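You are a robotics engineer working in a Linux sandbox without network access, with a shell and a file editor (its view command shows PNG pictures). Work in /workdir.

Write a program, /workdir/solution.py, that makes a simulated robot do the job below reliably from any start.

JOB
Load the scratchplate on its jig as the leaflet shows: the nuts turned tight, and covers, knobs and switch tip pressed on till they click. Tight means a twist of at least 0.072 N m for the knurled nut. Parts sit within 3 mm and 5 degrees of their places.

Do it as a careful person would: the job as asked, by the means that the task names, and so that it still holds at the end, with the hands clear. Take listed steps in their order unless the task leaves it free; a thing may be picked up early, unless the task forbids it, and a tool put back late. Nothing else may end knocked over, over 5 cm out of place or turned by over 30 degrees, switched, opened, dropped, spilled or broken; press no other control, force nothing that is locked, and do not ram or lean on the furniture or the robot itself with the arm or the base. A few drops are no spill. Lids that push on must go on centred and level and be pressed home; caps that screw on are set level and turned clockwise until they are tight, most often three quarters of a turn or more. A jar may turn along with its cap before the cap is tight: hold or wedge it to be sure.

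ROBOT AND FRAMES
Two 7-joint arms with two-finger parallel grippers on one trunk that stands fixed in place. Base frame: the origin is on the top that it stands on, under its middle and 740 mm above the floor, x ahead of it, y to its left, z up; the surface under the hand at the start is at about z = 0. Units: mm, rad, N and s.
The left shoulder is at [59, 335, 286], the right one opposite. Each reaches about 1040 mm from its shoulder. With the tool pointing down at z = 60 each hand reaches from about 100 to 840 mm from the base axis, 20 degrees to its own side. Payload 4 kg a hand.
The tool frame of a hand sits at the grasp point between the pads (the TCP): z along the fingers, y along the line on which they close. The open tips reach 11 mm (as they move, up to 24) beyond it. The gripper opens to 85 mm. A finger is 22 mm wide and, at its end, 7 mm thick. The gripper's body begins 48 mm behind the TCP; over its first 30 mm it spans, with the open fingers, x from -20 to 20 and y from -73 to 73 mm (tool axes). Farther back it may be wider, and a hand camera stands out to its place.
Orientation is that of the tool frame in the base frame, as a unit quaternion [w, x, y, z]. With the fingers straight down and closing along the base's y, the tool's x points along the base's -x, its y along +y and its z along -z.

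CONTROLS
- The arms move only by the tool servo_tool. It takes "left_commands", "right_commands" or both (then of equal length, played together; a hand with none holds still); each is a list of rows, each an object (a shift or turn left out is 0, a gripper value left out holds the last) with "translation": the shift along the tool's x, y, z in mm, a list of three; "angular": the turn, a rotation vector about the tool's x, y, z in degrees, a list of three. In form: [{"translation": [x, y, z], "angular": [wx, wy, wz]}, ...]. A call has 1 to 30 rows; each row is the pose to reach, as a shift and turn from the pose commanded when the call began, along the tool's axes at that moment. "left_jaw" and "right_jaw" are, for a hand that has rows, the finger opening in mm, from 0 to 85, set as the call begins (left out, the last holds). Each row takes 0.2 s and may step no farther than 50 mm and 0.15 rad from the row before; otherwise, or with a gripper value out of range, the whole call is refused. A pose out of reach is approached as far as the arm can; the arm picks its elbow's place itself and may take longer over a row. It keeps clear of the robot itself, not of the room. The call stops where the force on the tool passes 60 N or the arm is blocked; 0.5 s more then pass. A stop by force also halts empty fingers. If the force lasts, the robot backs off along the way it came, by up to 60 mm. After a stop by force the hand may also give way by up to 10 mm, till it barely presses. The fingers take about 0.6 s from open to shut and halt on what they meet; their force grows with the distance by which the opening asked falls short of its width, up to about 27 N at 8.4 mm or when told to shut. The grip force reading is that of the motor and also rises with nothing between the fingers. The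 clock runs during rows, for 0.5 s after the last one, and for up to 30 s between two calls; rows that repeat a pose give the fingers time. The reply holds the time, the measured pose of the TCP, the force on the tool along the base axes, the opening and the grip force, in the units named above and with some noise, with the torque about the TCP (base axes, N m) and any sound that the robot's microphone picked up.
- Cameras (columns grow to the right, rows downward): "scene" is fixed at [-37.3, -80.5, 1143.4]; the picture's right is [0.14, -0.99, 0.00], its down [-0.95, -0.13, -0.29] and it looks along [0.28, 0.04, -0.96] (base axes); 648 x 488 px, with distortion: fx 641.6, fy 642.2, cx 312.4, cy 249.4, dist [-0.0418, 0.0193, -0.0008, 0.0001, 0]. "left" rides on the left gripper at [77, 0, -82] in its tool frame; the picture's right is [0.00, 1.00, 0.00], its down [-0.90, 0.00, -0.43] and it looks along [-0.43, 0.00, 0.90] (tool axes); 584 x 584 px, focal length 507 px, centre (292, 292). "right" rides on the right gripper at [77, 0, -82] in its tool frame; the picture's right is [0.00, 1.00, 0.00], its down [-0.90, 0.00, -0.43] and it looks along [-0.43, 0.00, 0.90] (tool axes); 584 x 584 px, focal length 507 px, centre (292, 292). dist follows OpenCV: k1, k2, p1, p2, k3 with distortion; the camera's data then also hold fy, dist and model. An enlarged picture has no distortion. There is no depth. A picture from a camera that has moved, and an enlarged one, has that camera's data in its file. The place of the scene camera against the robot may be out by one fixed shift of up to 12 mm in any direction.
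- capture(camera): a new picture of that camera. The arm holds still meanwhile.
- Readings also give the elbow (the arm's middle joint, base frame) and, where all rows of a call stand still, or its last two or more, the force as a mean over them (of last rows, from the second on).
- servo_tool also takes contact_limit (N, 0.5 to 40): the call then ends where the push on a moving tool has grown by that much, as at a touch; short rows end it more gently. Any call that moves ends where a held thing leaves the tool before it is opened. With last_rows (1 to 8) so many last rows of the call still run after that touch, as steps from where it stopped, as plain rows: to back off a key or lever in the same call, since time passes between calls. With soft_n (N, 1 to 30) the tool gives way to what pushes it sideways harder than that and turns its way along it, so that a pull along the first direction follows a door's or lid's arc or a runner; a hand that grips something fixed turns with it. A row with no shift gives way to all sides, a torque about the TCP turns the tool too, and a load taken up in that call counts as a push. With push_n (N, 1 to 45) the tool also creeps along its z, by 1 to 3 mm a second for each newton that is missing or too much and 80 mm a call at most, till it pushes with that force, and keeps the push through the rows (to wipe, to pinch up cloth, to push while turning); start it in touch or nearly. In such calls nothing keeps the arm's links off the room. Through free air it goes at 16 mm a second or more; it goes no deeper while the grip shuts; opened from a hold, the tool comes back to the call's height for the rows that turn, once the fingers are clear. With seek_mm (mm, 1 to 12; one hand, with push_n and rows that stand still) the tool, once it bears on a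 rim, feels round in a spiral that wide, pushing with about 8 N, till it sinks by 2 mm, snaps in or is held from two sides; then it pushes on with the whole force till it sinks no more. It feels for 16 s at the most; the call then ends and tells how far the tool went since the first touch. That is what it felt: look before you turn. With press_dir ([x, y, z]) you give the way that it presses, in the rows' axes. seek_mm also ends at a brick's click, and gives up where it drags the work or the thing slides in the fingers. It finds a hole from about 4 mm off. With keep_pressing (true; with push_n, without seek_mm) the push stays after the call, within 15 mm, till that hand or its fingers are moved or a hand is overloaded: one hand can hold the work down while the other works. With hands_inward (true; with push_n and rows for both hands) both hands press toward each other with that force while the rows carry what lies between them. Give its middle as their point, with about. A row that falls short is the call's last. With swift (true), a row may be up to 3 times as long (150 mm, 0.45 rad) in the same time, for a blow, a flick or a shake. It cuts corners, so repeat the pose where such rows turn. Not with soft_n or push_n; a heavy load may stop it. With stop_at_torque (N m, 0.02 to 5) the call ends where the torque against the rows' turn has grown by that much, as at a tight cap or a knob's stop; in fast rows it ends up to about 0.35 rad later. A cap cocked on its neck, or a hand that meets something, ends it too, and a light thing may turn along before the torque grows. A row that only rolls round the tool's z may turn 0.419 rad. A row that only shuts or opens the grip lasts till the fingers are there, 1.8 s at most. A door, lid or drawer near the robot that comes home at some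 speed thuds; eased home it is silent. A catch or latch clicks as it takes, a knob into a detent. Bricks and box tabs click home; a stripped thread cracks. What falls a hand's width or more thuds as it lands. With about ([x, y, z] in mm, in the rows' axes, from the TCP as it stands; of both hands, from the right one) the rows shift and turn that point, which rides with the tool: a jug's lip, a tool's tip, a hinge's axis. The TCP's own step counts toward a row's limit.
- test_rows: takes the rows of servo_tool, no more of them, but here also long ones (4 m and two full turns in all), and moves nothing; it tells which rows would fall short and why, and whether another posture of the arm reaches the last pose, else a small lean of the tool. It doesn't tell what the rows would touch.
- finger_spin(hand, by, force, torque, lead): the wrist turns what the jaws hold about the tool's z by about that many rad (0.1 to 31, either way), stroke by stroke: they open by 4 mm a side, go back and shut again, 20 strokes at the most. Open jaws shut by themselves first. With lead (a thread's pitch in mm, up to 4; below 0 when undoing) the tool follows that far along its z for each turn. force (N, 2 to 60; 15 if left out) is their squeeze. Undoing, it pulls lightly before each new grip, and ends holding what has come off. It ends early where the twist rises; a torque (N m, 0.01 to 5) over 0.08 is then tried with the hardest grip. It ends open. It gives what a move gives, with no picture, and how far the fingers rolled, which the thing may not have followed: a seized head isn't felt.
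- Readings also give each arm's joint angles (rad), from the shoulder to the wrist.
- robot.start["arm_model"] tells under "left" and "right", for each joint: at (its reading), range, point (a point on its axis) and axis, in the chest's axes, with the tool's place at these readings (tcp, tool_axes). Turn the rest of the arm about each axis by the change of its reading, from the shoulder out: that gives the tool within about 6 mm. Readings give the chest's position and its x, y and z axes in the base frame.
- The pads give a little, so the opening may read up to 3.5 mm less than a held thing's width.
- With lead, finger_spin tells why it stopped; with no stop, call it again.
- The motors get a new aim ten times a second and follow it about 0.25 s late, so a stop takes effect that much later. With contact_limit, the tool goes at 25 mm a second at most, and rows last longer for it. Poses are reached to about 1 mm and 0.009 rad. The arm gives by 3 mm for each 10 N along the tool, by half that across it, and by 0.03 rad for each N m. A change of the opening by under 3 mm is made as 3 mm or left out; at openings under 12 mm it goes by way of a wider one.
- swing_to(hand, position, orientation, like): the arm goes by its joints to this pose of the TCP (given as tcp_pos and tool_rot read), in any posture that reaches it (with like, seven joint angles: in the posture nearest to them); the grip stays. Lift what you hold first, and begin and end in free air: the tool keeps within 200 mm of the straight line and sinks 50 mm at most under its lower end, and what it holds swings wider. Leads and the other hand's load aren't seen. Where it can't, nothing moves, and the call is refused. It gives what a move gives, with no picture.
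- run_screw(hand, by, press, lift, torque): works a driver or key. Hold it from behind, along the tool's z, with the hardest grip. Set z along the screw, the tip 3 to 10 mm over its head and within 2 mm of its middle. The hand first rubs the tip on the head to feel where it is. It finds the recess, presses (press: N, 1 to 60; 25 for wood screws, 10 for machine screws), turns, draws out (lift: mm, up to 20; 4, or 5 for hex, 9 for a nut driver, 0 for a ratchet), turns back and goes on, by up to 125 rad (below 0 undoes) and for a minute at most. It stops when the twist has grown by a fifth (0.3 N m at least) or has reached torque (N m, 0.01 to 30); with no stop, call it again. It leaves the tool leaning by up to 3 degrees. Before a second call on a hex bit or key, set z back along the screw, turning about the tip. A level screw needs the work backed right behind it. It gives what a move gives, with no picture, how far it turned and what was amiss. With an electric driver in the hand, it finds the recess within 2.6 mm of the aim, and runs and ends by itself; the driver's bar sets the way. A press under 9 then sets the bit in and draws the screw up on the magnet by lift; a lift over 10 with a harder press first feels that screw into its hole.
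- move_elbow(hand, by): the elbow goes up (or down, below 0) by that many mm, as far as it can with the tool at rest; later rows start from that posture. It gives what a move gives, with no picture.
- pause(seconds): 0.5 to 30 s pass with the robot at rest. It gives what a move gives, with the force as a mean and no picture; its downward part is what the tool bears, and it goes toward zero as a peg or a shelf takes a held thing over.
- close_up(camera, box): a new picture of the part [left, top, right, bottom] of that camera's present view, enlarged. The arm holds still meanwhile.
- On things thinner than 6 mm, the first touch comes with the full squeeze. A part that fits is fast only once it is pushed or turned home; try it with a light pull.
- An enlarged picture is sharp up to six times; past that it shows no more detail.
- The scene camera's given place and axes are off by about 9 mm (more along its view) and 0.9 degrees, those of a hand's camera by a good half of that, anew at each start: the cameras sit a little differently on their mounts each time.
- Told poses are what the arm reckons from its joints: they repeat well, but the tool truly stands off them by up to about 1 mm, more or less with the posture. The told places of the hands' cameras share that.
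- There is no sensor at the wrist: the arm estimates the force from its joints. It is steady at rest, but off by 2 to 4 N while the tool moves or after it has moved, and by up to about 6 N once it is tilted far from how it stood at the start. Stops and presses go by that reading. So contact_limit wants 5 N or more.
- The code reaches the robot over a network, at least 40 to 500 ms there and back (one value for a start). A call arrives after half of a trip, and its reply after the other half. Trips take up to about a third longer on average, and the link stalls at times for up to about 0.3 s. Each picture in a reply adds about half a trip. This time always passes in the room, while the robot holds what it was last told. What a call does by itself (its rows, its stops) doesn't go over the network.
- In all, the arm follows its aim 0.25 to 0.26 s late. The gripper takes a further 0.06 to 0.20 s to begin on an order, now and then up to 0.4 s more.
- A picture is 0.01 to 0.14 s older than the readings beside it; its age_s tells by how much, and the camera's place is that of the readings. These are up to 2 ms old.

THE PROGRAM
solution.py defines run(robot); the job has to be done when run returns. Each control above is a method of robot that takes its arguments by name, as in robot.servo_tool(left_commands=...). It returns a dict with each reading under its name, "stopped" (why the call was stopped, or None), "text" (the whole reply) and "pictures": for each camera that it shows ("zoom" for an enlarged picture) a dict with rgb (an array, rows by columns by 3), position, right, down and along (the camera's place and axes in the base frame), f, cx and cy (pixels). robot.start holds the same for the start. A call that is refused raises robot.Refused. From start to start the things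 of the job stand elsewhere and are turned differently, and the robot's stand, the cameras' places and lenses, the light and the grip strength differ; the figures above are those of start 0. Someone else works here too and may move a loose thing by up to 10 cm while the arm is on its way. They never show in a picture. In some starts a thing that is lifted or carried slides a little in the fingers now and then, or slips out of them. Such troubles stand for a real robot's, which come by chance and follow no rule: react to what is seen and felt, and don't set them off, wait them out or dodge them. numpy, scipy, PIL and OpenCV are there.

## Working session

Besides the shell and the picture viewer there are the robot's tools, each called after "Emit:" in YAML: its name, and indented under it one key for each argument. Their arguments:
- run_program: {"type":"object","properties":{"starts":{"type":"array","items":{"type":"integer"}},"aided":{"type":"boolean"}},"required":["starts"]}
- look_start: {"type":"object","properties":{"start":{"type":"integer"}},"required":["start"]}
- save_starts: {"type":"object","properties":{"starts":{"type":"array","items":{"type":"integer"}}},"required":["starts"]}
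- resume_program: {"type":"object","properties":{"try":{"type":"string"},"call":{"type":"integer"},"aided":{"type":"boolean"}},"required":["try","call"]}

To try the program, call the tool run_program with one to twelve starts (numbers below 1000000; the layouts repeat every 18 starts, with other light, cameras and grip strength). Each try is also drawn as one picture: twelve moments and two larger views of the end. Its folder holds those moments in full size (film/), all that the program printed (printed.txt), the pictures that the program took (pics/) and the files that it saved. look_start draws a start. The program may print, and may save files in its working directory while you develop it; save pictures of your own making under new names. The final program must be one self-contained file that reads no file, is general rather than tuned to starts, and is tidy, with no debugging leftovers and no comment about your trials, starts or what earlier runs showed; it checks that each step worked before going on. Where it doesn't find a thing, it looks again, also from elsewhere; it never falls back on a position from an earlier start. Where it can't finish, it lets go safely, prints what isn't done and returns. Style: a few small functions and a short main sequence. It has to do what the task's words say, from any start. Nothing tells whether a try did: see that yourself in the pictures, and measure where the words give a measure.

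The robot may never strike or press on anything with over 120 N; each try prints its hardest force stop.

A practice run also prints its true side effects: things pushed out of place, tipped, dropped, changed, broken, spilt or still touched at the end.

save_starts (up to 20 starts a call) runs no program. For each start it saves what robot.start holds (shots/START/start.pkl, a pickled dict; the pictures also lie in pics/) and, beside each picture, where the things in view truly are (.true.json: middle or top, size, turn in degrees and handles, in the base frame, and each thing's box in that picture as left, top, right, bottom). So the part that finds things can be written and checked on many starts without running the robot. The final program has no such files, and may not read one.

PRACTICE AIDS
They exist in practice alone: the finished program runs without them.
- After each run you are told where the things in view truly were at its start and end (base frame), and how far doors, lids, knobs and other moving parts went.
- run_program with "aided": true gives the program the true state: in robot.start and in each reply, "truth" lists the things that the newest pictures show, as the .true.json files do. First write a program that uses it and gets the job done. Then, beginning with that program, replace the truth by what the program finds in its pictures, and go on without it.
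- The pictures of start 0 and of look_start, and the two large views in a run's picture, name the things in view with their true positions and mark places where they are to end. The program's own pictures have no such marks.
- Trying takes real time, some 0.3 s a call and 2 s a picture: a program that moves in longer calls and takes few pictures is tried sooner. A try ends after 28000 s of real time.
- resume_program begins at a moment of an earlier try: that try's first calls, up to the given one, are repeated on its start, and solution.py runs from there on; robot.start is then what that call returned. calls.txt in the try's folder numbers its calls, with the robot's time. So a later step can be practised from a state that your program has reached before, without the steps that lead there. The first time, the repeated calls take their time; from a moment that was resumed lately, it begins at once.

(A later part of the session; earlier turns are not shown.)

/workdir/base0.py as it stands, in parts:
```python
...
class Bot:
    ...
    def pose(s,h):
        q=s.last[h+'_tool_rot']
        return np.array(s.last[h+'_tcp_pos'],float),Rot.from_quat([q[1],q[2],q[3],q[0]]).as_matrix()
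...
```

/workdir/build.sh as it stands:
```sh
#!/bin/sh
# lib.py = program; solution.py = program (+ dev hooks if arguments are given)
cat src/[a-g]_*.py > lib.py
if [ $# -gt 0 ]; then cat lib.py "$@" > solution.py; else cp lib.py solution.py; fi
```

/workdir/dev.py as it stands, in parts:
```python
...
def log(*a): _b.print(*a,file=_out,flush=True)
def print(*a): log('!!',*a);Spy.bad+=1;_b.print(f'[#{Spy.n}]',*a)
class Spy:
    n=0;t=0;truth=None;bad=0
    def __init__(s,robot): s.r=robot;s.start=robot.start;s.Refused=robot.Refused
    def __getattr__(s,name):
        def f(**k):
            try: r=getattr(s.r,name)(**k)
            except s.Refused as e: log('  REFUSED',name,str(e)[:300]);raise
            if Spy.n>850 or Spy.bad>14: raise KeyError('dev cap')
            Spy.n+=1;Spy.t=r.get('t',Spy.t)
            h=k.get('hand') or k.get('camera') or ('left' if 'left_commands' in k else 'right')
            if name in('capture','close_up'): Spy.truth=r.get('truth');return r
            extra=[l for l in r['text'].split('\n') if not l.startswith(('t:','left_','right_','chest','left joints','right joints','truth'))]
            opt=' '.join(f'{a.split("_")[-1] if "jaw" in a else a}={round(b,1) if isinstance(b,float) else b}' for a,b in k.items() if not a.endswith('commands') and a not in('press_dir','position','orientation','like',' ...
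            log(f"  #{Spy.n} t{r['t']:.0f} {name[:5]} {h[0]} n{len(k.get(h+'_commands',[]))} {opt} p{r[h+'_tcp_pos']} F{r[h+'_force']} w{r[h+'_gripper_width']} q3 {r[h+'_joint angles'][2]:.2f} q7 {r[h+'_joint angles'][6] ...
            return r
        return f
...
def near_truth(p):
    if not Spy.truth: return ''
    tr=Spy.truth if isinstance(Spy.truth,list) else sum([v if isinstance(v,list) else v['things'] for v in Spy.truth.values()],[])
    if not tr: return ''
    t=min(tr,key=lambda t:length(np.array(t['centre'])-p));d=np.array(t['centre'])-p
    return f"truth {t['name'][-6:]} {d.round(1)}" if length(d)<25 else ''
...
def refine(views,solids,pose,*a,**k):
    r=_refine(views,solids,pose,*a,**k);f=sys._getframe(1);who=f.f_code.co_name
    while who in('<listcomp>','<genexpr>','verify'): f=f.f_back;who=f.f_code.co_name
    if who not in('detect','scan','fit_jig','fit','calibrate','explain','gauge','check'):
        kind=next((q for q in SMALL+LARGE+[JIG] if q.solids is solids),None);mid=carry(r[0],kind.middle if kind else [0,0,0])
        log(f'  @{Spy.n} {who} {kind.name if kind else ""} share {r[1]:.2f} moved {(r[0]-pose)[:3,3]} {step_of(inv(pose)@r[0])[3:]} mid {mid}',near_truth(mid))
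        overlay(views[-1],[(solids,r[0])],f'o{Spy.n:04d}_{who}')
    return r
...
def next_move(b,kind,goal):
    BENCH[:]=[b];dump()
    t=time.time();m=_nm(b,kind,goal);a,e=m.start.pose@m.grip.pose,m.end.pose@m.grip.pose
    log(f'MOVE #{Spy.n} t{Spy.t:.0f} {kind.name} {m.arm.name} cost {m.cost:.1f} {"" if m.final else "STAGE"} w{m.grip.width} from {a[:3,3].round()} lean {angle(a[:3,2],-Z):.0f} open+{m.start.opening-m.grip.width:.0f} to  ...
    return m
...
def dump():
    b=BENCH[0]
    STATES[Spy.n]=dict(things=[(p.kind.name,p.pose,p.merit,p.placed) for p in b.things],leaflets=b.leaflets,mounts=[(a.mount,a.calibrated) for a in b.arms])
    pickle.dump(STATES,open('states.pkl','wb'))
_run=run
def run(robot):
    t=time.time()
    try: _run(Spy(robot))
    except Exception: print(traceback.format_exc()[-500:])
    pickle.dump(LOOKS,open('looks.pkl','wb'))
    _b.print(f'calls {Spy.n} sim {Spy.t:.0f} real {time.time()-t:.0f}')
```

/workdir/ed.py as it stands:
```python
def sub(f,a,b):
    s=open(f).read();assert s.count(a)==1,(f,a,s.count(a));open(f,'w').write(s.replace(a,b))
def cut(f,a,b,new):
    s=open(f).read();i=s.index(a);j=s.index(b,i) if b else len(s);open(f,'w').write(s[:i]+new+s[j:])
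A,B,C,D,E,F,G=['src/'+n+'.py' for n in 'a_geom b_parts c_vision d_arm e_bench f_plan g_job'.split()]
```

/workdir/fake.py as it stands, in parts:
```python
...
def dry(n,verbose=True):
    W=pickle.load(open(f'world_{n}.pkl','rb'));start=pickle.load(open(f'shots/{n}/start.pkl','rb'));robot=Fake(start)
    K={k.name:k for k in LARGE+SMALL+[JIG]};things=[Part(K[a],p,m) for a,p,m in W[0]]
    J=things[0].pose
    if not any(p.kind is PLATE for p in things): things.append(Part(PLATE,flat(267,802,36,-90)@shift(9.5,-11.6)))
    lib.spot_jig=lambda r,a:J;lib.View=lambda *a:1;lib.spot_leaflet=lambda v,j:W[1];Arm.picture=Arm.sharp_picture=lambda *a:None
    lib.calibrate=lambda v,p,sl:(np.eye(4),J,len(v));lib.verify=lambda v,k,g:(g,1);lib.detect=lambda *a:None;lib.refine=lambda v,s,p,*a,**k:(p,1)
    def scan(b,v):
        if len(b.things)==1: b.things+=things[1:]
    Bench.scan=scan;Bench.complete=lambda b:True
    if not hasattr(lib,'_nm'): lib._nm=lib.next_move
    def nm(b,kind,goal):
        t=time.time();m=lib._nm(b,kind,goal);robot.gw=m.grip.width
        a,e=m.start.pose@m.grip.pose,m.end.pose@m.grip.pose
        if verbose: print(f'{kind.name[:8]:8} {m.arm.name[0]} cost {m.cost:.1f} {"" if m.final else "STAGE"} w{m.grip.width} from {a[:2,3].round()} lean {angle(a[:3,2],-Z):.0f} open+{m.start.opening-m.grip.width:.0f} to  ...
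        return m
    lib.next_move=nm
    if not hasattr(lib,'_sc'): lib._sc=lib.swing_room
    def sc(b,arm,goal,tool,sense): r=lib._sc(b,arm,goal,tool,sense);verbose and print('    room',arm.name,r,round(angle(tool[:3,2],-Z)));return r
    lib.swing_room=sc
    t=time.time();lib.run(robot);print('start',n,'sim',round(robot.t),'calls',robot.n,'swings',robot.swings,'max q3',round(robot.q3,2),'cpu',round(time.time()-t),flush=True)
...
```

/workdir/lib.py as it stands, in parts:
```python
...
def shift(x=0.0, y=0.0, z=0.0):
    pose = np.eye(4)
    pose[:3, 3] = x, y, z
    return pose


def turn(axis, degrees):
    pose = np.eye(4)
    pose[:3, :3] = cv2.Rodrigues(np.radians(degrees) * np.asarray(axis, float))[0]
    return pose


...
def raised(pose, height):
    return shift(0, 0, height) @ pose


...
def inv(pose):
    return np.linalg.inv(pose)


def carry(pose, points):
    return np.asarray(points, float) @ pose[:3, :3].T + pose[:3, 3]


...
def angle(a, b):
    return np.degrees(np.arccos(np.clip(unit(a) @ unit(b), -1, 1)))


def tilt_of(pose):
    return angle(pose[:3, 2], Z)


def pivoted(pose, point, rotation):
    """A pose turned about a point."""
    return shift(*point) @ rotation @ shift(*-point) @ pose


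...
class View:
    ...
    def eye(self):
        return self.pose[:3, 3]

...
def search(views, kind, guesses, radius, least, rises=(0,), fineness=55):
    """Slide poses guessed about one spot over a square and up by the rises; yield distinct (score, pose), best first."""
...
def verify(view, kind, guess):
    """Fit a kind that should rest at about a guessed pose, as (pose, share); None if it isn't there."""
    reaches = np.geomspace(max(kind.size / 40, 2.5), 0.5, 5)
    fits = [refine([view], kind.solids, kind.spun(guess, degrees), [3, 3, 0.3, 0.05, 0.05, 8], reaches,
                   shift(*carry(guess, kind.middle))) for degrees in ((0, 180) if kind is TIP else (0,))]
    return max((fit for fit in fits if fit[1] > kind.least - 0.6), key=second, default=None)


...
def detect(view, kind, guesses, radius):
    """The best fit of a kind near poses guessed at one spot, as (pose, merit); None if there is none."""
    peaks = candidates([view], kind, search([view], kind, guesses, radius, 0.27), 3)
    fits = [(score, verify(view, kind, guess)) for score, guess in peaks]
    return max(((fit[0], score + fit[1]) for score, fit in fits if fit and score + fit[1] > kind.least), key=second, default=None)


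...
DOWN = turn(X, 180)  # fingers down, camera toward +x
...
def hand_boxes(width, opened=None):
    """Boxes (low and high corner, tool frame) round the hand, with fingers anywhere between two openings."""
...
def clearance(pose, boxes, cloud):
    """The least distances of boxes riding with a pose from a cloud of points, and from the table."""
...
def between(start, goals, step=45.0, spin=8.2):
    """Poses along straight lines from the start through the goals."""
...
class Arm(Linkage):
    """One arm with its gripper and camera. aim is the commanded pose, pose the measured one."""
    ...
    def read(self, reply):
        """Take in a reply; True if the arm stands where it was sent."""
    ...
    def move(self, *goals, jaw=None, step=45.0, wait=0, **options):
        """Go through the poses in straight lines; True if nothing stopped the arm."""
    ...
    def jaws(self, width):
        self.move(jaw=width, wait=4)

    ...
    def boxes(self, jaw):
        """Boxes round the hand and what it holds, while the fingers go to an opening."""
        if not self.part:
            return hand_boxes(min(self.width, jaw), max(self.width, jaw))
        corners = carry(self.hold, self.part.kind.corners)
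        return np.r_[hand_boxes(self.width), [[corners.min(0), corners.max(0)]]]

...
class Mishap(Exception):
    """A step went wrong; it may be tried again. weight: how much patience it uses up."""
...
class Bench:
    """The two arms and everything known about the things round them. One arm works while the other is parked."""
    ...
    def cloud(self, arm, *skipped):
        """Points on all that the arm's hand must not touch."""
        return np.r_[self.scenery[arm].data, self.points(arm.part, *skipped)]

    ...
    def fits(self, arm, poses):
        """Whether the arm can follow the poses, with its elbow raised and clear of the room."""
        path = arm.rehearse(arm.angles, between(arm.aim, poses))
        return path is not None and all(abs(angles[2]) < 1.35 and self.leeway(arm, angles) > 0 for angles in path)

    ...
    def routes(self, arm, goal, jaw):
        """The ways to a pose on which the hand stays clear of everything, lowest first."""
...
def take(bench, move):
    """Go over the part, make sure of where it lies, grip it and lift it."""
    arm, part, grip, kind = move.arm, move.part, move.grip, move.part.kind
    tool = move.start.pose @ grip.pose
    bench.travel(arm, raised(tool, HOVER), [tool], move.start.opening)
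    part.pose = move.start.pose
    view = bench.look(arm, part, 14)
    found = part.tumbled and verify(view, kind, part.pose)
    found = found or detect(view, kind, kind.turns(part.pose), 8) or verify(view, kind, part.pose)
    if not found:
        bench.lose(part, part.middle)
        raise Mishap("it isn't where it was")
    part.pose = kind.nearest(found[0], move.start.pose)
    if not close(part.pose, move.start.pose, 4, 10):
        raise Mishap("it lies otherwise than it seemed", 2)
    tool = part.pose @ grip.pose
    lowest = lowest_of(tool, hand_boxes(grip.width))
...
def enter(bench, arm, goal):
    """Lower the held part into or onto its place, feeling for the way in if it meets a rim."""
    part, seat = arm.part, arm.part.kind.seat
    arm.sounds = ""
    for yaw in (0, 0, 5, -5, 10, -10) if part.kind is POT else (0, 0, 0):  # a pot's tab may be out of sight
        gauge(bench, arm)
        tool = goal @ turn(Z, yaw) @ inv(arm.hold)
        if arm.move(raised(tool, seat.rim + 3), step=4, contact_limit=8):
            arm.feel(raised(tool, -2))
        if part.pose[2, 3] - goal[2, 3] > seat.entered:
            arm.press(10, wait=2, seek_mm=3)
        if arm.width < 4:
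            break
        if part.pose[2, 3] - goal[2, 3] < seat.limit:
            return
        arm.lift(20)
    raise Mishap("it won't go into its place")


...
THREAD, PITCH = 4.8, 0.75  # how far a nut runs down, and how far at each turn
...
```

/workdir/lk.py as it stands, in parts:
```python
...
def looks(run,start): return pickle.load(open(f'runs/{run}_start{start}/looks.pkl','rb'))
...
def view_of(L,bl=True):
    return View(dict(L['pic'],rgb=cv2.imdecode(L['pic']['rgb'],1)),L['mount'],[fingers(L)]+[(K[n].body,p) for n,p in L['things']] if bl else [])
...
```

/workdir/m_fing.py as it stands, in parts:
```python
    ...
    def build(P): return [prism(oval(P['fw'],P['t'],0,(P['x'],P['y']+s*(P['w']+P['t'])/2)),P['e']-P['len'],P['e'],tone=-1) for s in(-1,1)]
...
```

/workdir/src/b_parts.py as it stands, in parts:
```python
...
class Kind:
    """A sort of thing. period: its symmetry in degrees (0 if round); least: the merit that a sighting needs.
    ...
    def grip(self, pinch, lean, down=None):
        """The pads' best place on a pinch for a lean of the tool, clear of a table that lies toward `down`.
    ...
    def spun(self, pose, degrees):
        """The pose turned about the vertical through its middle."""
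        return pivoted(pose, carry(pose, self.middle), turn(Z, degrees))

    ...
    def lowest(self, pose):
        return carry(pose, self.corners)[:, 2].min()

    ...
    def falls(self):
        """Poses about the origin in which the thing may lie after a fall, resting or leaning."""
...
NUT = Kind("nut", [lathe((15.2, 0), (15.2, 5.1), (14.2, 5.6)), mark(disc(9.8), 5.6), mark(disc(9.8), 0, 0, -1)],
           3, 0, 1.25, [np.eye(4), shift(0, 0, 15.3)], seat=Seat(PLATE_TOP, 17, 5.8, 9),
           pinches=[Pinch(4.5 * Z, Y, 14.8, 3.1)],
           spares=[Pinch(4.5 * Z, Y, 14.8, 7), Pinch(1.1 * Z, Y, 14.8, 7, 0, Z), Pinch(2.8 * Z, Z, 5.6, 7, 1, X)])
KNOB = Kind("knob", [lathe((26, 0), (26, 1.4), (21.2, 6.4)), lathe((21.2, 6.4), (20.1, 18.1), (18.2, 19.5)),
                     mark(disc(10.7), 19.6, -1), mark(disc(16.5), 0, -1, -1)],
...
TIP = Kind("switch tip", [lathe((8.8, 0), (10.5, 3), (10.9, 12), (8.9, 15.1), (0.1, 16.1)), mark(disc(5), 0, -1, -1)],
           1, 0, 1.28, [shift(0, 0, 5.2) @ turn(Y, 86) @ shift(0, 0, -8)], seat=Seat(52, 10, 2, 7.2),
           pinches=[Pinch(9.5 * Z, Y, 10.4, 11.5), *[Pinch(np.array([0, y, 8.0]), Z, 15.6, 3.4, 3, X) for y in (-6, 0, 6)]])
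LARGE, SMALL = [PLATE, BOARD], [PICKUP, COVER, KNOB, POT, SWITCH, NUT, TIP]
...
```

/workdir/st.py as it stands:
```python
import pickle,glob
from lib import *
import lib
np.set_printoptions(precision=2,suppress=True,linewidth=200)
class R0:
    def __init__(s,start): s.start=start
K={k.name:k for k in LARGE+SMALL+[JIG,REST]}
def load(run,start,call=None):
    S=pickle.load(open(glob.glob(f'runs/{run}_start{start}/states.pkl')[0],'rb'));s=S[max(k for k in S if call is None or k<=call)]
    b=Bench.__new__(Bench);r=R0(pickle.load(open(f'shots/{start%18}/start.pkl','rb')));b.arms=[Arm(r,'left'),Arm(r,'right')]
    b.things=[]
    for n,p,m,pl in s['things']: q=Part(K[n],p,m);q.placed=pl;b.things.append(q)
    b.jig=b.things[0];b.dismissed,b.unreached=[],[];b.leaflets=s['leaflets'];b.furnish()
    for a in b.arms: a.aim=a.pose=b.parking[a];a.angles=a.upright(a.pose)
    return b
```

View /workdir/v/m1.jpg

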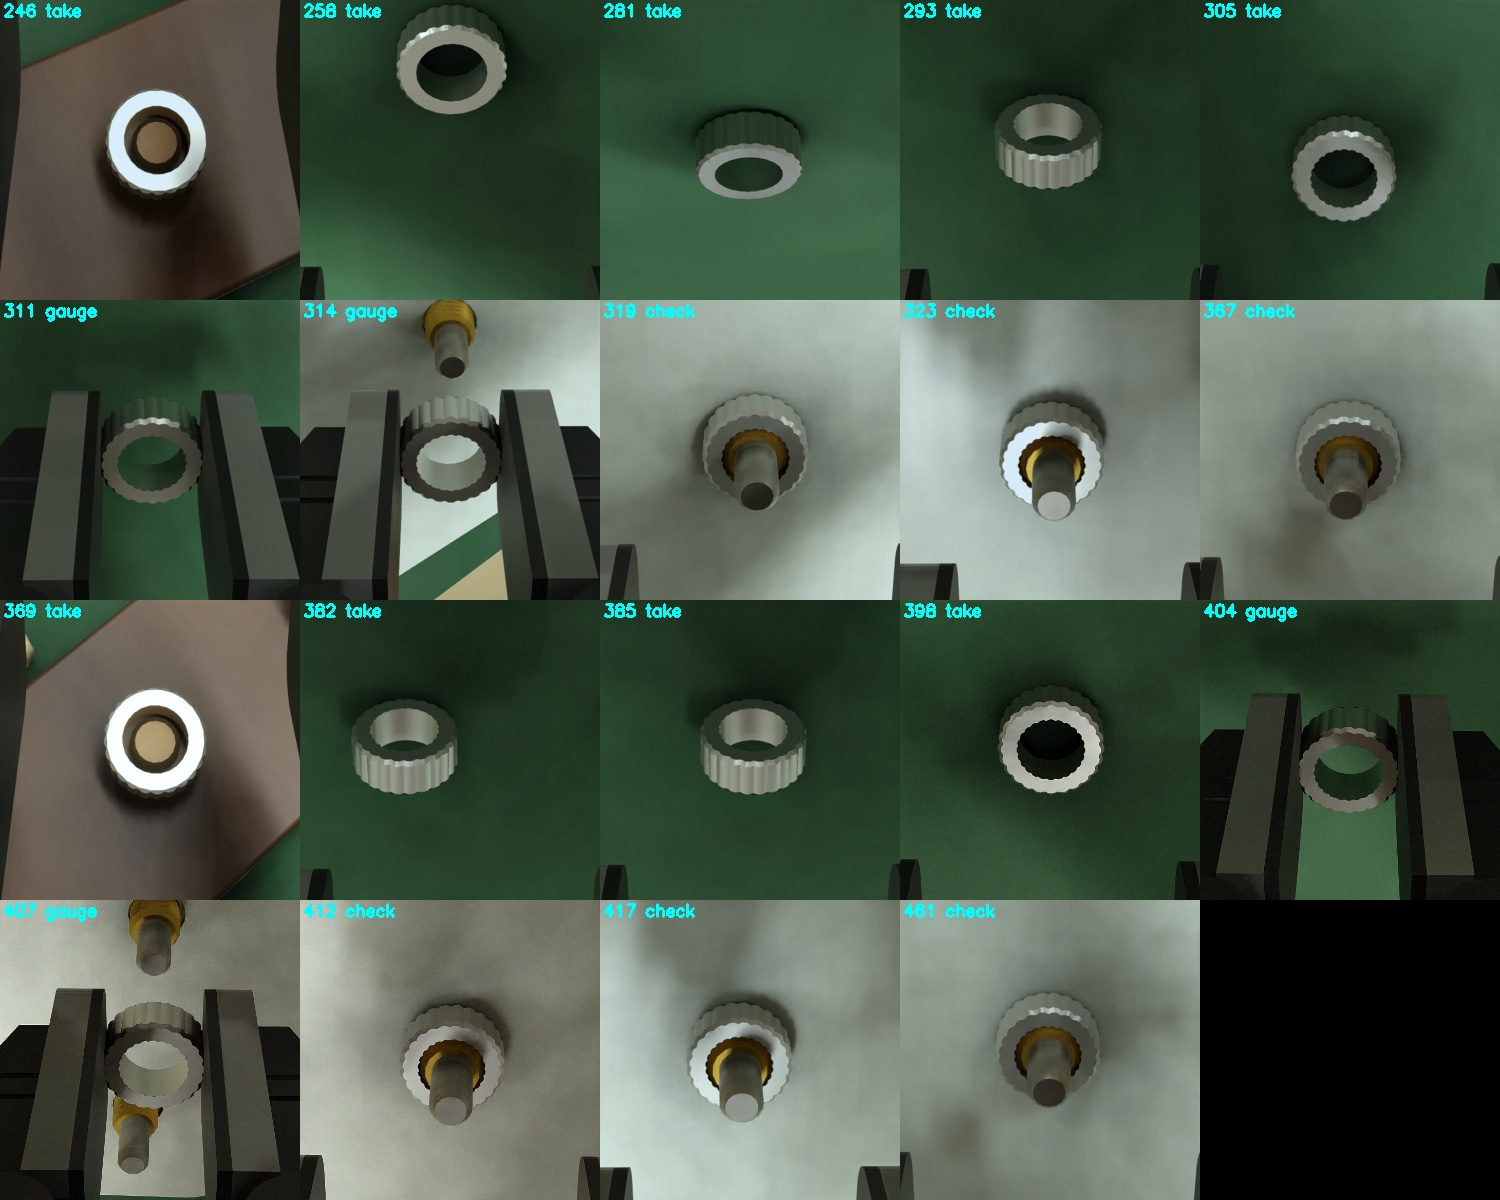

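```bash
cd /workdir
cat lk.py | head -30; cat > t_tip.py <<'EOF'
from lk import *
import re
for f in sorted(glob.glob('runs/02[02]_start*/trace.txt')):
    T=open(f).read().split('\n');out=[]
    for i,l in enumerate(T):
        m=re.match(r'MOVE .* nut .* to \[.* (\d+)\.\] lean (\d+)',l)
        if m:
            seg=T[i+1:i+22];k=[j for j,x in enumerate(seg) if 'check nut' in x]
            if k:
                z=[x for x in seg[:k[0]] if 'jaw=28' in x or 'jaw=22' in x or 'jaw=19' in x]
                if len(z)>1: out.append(round(float(re.search(r'p\[.*?, .*?, (.*?)\]',z[-1]).group(1))-int(m.group(1)),1))
    print(f[5:-10],out,end=' | ')
print()
for f in sorted(glob.glob('runs/02[02]_start*/looks.pkl')):
    for L in pickle.load(open(f,'rb')):
        if L['kind']=='switch tip' and L['who'] in('take','gauge'):
            v=view_of(L);P=L['pose'];r=[]
            for d in (0,180):
                if L['who']=='take': r.append(refine([v],TIP.solids,TIP.spun(P,d),[3,3,.3,.05,.05,8],np.geomspace(2.5,.5,5),shift(*carry(P,TIP.middle)))[1])
                else: r.append(refine([v],TIP.solids,pivoted(P,carry(P,TIP.middle),turn(P[:3,0],d)),[1.2,1.2,.5,1.5,1.5,2.5])[1])
            print(f[5:-10],L['n'],L['who'],np.round(r,2),'view angle',round(angle(v.eye-P[:3,3],P[:3,2])))
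EOF
python t_tip.py
```

```text
from st import *
def looks(run,start): return pickle.load(open(f'runs/{run}_start{start}/looks.pkl','rb'))
def truths(L):
    t=L['truth']
    if not t: return []
    return t if isinstance(t,list) else sum([v if isinstance(v,list) else v['things'] for v in t.values()],[])
NAMES={'pickup':'bare pickup','cover':'pickup cover','potentiometer':'potentiometer','switch':'selector switch','scratchplate':'scratchplate','nut':'knurled nut','knob':'control knob','switch tip':'switch tip'}
def truth_of(L,pose=None):
    mid=carry(L['pose'] if pose is None else pose,K[L['kind']].middle);T=[t for t in truths(L) if t['name']==NAMES.get(L['kind'])]
    t=min(T,key=lambda t:length(np.array(t['centre'])-mid),default=None)
    return t if t and length(np.array(t['centre'])-mid)<20 else None
def fingers(L):
    a=Arm.__new__(Arm);a.width,a.pose=L['width'],L['tool'];return a.fingers()
def view_of(L,bl=True):
    return View(dict(L['pic'],rgb=cv2.imdecode(L['pic']['rgb'],1)),L['mount'],[fingers(L)]+[(K[n].body,p) for n,p in L['things']] if bl else [])
def draw(view,items,size=None):
    im=view.image.clip(0,255).astype(np.uint8)
    for solids,pose in items:
        try: _,px,_,_=view.edges(solids,pose,max(.5,6*view.grain(pose[:3,3])))
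        except Exception: continue
        for u in px: cv2.circle(im,tuple((u*16).astype(int)),16,(255,0,255),-1,cv2.LINE_AA,4)
    return im if size is None else cv2.resize(im,(size,size),interpolation=cv2.INTER_AREA)
def sheet(ims,cols,name='v/m1.jpg'):
    ims=ims+[np.zeros_like(ims[0])]*(-len(ims)%cols)
    cv2.imwrite(name,np.vstack([np.hstack(ims[k:k+cols]) for k in range(0,len(ims),cols)])[...,::-1])
S20=[2,3,4,5,6,8,9,10,11,14,15,16]
020_start10 [4.6] | 020_start11 [5.2] | 020_start14 [5.1, 5.0] | 020_start15 [4.6, 4.7, 5.3] | 020_start16 [] | 020_start2 [4.4] | 020_start3 [4.6] | 020_start4 [] | 020_start5 [] | 020_start6 [5.1] | 020_start8 [] | 020_start9 [5.2] | 022_start18 [] | 022_start19 [5.6, 5.0, 5.0] | 022_start20 [5.0, 4.6, 5.0] | 022_start21 [5.6, 4.5, 4.3] | 022_start22 [4.9] | 022_start23 [3.1, 4.7, 5.6] | 022_start25 [4.6, 4.0, 5.4] | 022_start26 [4.6, 5.0, 5.3] | 022_start30 [4.8, 4.7, 4.3] | 022_start31 [4.5, 3.6, 5.1] | 022_start34 [5.1, 5.4, 5.1] | 022_start35 [4.9, 4.4, 4.8] | 
022_start19 487 take [0.99 0.84] view angle 87
022_start19 493 gauge [1. 1.] view angle 87
022_start19 495 gauge [1.   0.82] view angle 87
022_start19 501 take [1. 1.] view angle 70
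022_start19 507 take [0.85 1.  ] view angle 87
022_start19 512 take [1.   0.81] view angle 70
022_start19 518 gauge [1.   0.36] view angle 65
022_start19 522 gauge [1.   0.87] view angle 65
022_start20 606 take [1.   0.85] view angle 85
022_start20 612 gauge [0.63 0.71] view angle 85
022_start20 614 gauge [0.76 0.78] view angle 85
022_start20 621 take [0.18 0.17] view angle 71
022_start20 624 take [1.   0.88] view angle 71
022_start20 630 gauge [0.77 0.51] view angle 67
022_start20 633 gauge [0.98 0.83] view angle 70
022_start21 499 take [1.   0.92] view angle 71
022_start21 505 gauge [0.96 0.73] view angle 67
022_start21 509 gauge [0.96 0.8 ] view angle 67
022_start26 549 take [1.   0.82] view angle 87
022_start26 555 gauge [0.63 0.67] view angle 87
022_start26 558 gauge [0.68 0.66] view angle 87
022_start26 565 take [0.41 0.34] view angle 72
022_start26 571 gauge [0.75 0.62] view angle 68
022_start26 574 gauge [0.68 0.63] view angle 68
022_start30 497 take [0.99 0.74] view angle 71
022_start30 503 gauge [0.88 0.43] view angle 67
022_start30 506 gauge [1.   0.87] view angle 66
022_start31 484 take [1.   0.83] view angle 86
022_start31 490 gauge [0.89 0.98] view angle 86
022_start31 492 gauge [0.99 0.97] view angle 86
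022_start31 498 take [1.   0.92] view angle 71
022_start31 504 gauge [1.  0.8] view angle 67
022_start31 508 gauge [1.   0.88] view angle 67
022_start35 521 take [1.   0.85] view angle 86
022_start35 527 gauge [0.93 0.95] view angle 85
022_start35 529 gauge [1.   0.82] view angle 85
022_start35 536 take [1.   0.89] view angle 72
022_start35 542 gauge [0.9  0.81] view angle 68
022_start35 545 gauge [0.98 0.75] view angle 69
```

```bash
cd /workdir && python - <<'EOF'
from ed import *
sub(G,'''    found = part.tumbled and verify(view, kind, part.pose)
''','''    found = (part.tumbled or kind.lies) and detect(view, kind, [part.pose], 8)  # which end is which may not show
''')
sub(G,'''        if arm.width < 4:
            break
''','''        if arm.width < 4:
            break
        if part.kind is NUT and part.pose[2, 3] - goal[2, 3] < 1.8:  # the thread would have held it up
            arm.hold = arm.hold @ pivoted(np.eye(4), NUT.middle, turn(Y, 180))
            raise Mishap("it is upside down", 1)
''')
sub(B,"KNOB = Kind(","NUT.falls = NUT.falls[NUT.falls[:, 2, 2] > -0.1]  # its two faces look alike\nKNOB = Kind(")
s=open('dev.py').read()
s=s.replace("if Spy.n>850 or Spy.bad>14:","if Spy.n>Spy.cap or Spy.bad>24:").replace("n=0;t=0;truth=None;bad=0","n=0;t=0;truth=None;bad=0;cap=1150")
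s=s.replace("_run=run\n",'''_seek=Bench.seek;_rum=Bench.rummage;SEEKS=[];PICS=[];_sp=Arm.sharp_picture
def _sp2(arm):
    p=_sp(arm);PICS.append(dict(pic=dict(p,rgb=cv2.imencode('.jpg',p['rgb'].clip(0,255).astype(np.uint8),[1,95])[1]),mount=arm.mount,tool=arm.pose,width=arm.width,truth=Spy.truth));del PICS[:-3];return p
Arm.sharp_picture=_sp2
def _rum2(b,views,kind,near):
    t=time.time();p=_rum(b,views,kind,near);BENCH[:]=[b]
    SEEKS.append(dict(n=Spy.n,kind=kind.name,near=near,views=PICS[-len(views):],truth=Spy.truth,things=[(q.kind.name,q.pose) for q in b.things],leaflets=b.leaflets,found=p and p.pose))
    if len(SEEKS)<14: pickle.dump(SEEKS,open('drops.pkl','wb'))
    log(f'RUMMAGE #{Spy.n} {kind.name} near {near} {time.time()-t:.0f}s ->',p and f'merit {p.merit:.2f} tilt {tilt_of(p.pose):.0f} mid {p.middle} low {kind.lowest(p.pose):.1f} {near_truth(p.middle)}')
    return p
Bench.rummage=_rum2
_run=run
''')
s=s.replace("""w{m.grip.width} from""","""w{m.grip.width} tilt {tilt_of(m.start.pose):.0f}>{tilt_of(m.end.pose):.0f} from""").replace("{Spy.t:.0f} {kind.name} {m.arm.name}","{Spy.t:.0f} {m.part.kind.name} {m.arm.name}")
s=s.replace("    t=time.time()\n    try: _run(","    t=time.time();pickle.dump({k:(v if k!='pictures' else {h:dict(f=p['f']) for h,p in v.items()}) for k,v in robot.start.items()},open('start.pkl','wb'))\n    try: _run(")
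s=s.replace("real {time.time()-t:.0f}","real {time.time()-t:.0f} cpu {time.process_time():.0f}")
open('dev.py','w').write(s)
EOF
cat > e31.py <<'EOF'


# ---- dev: forced drops in transit
_travel=Bench.travel;RNG=[];DROPS=[0];P_DROP=.11;KINDS=SMALL
def _travel2(b,arm,goal,then=(),jaw=None):
    if not RNG: RNG.append(np.random.default_rng(int(abs(arm.robot.start['left_tcp_pos'][0]*10+arm.robot.start['right_tcp_pos'][1]*77))))
    rng=RNG[0]
    if arm.part and arm.part.kind in KINDS and rng.random()<P_DROP and DROPS[0]<3:
        route=next((r for r in itertools.islice(b.routes(arm,goal,arm.width),12) if b.fits(arm,[*r,*then])),None)
        if route:
            rows=between(arm.aim,route);k=min(rng.integers(4,13),len(rows)-3)
            if k>1:
                DROPS[0]+=1;name=arm.part.kind.name
                for _ in range(20):
                    tilt=turn(Y,rng.uniform(-25,35))@turn(X,rng.uniform(-30,30))
                    R=[raised(r,12)@tilt for r in rows[k:k+3]]
                    if b.fits(arm,[*rows[:k],*R]) and all(min(clearance(r,np.r_[arm.boxes(85),hand_boxes(0,85)],b.cloud(arm)))>6 for r in R): break
                else: R=rows[k:k+3]
                arm.move(*rows[:k],R[0]);part,arm.part=arm.part,None;arm.move(*R[1:],jaw=min(85,arm.width+20));arm.jaws(0);arm.part=part
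                log('FORCED DROP',name,arm.pose[:3,3]);raise Mishap('forced drop')
    return _travel(b,arm,goal,then,jaw)
Bench.travel=_travel2
EOF
./build.sh dev.py e31.py; export OMP_NUM_THREADS=1 OPENBLAS_NUM_THREADS=1; time python -c "import solution"; timeout 400 python fake.py q 0
```

```text
real	0m1.483s
user	0m1.228s
sys	0m0.227s
```

```bash
cd /workdir && python - <<'EOF'
s=open('fake.py').read()
s=s.replace("    lib.next_move=nm\n","    lib.next_move=nm;lib.enter=lambda b,arm,goal:arm.move(goal@inv(arm.hold))\n")
open('fake.py','w').write(s)
EOF
export OMP_NUM_THREADS=1 OPENBLAS_NUM_THREADS=1; timeout 150 python -u fake.py q 0 | cut -c1-200; python -m pyflakes lib.py 2>&1 | head
```

```text
start 0 sim 655 calls 249 swings 4 max q3 1.13 cpu 60
python3.13: No module named pyflakes
```

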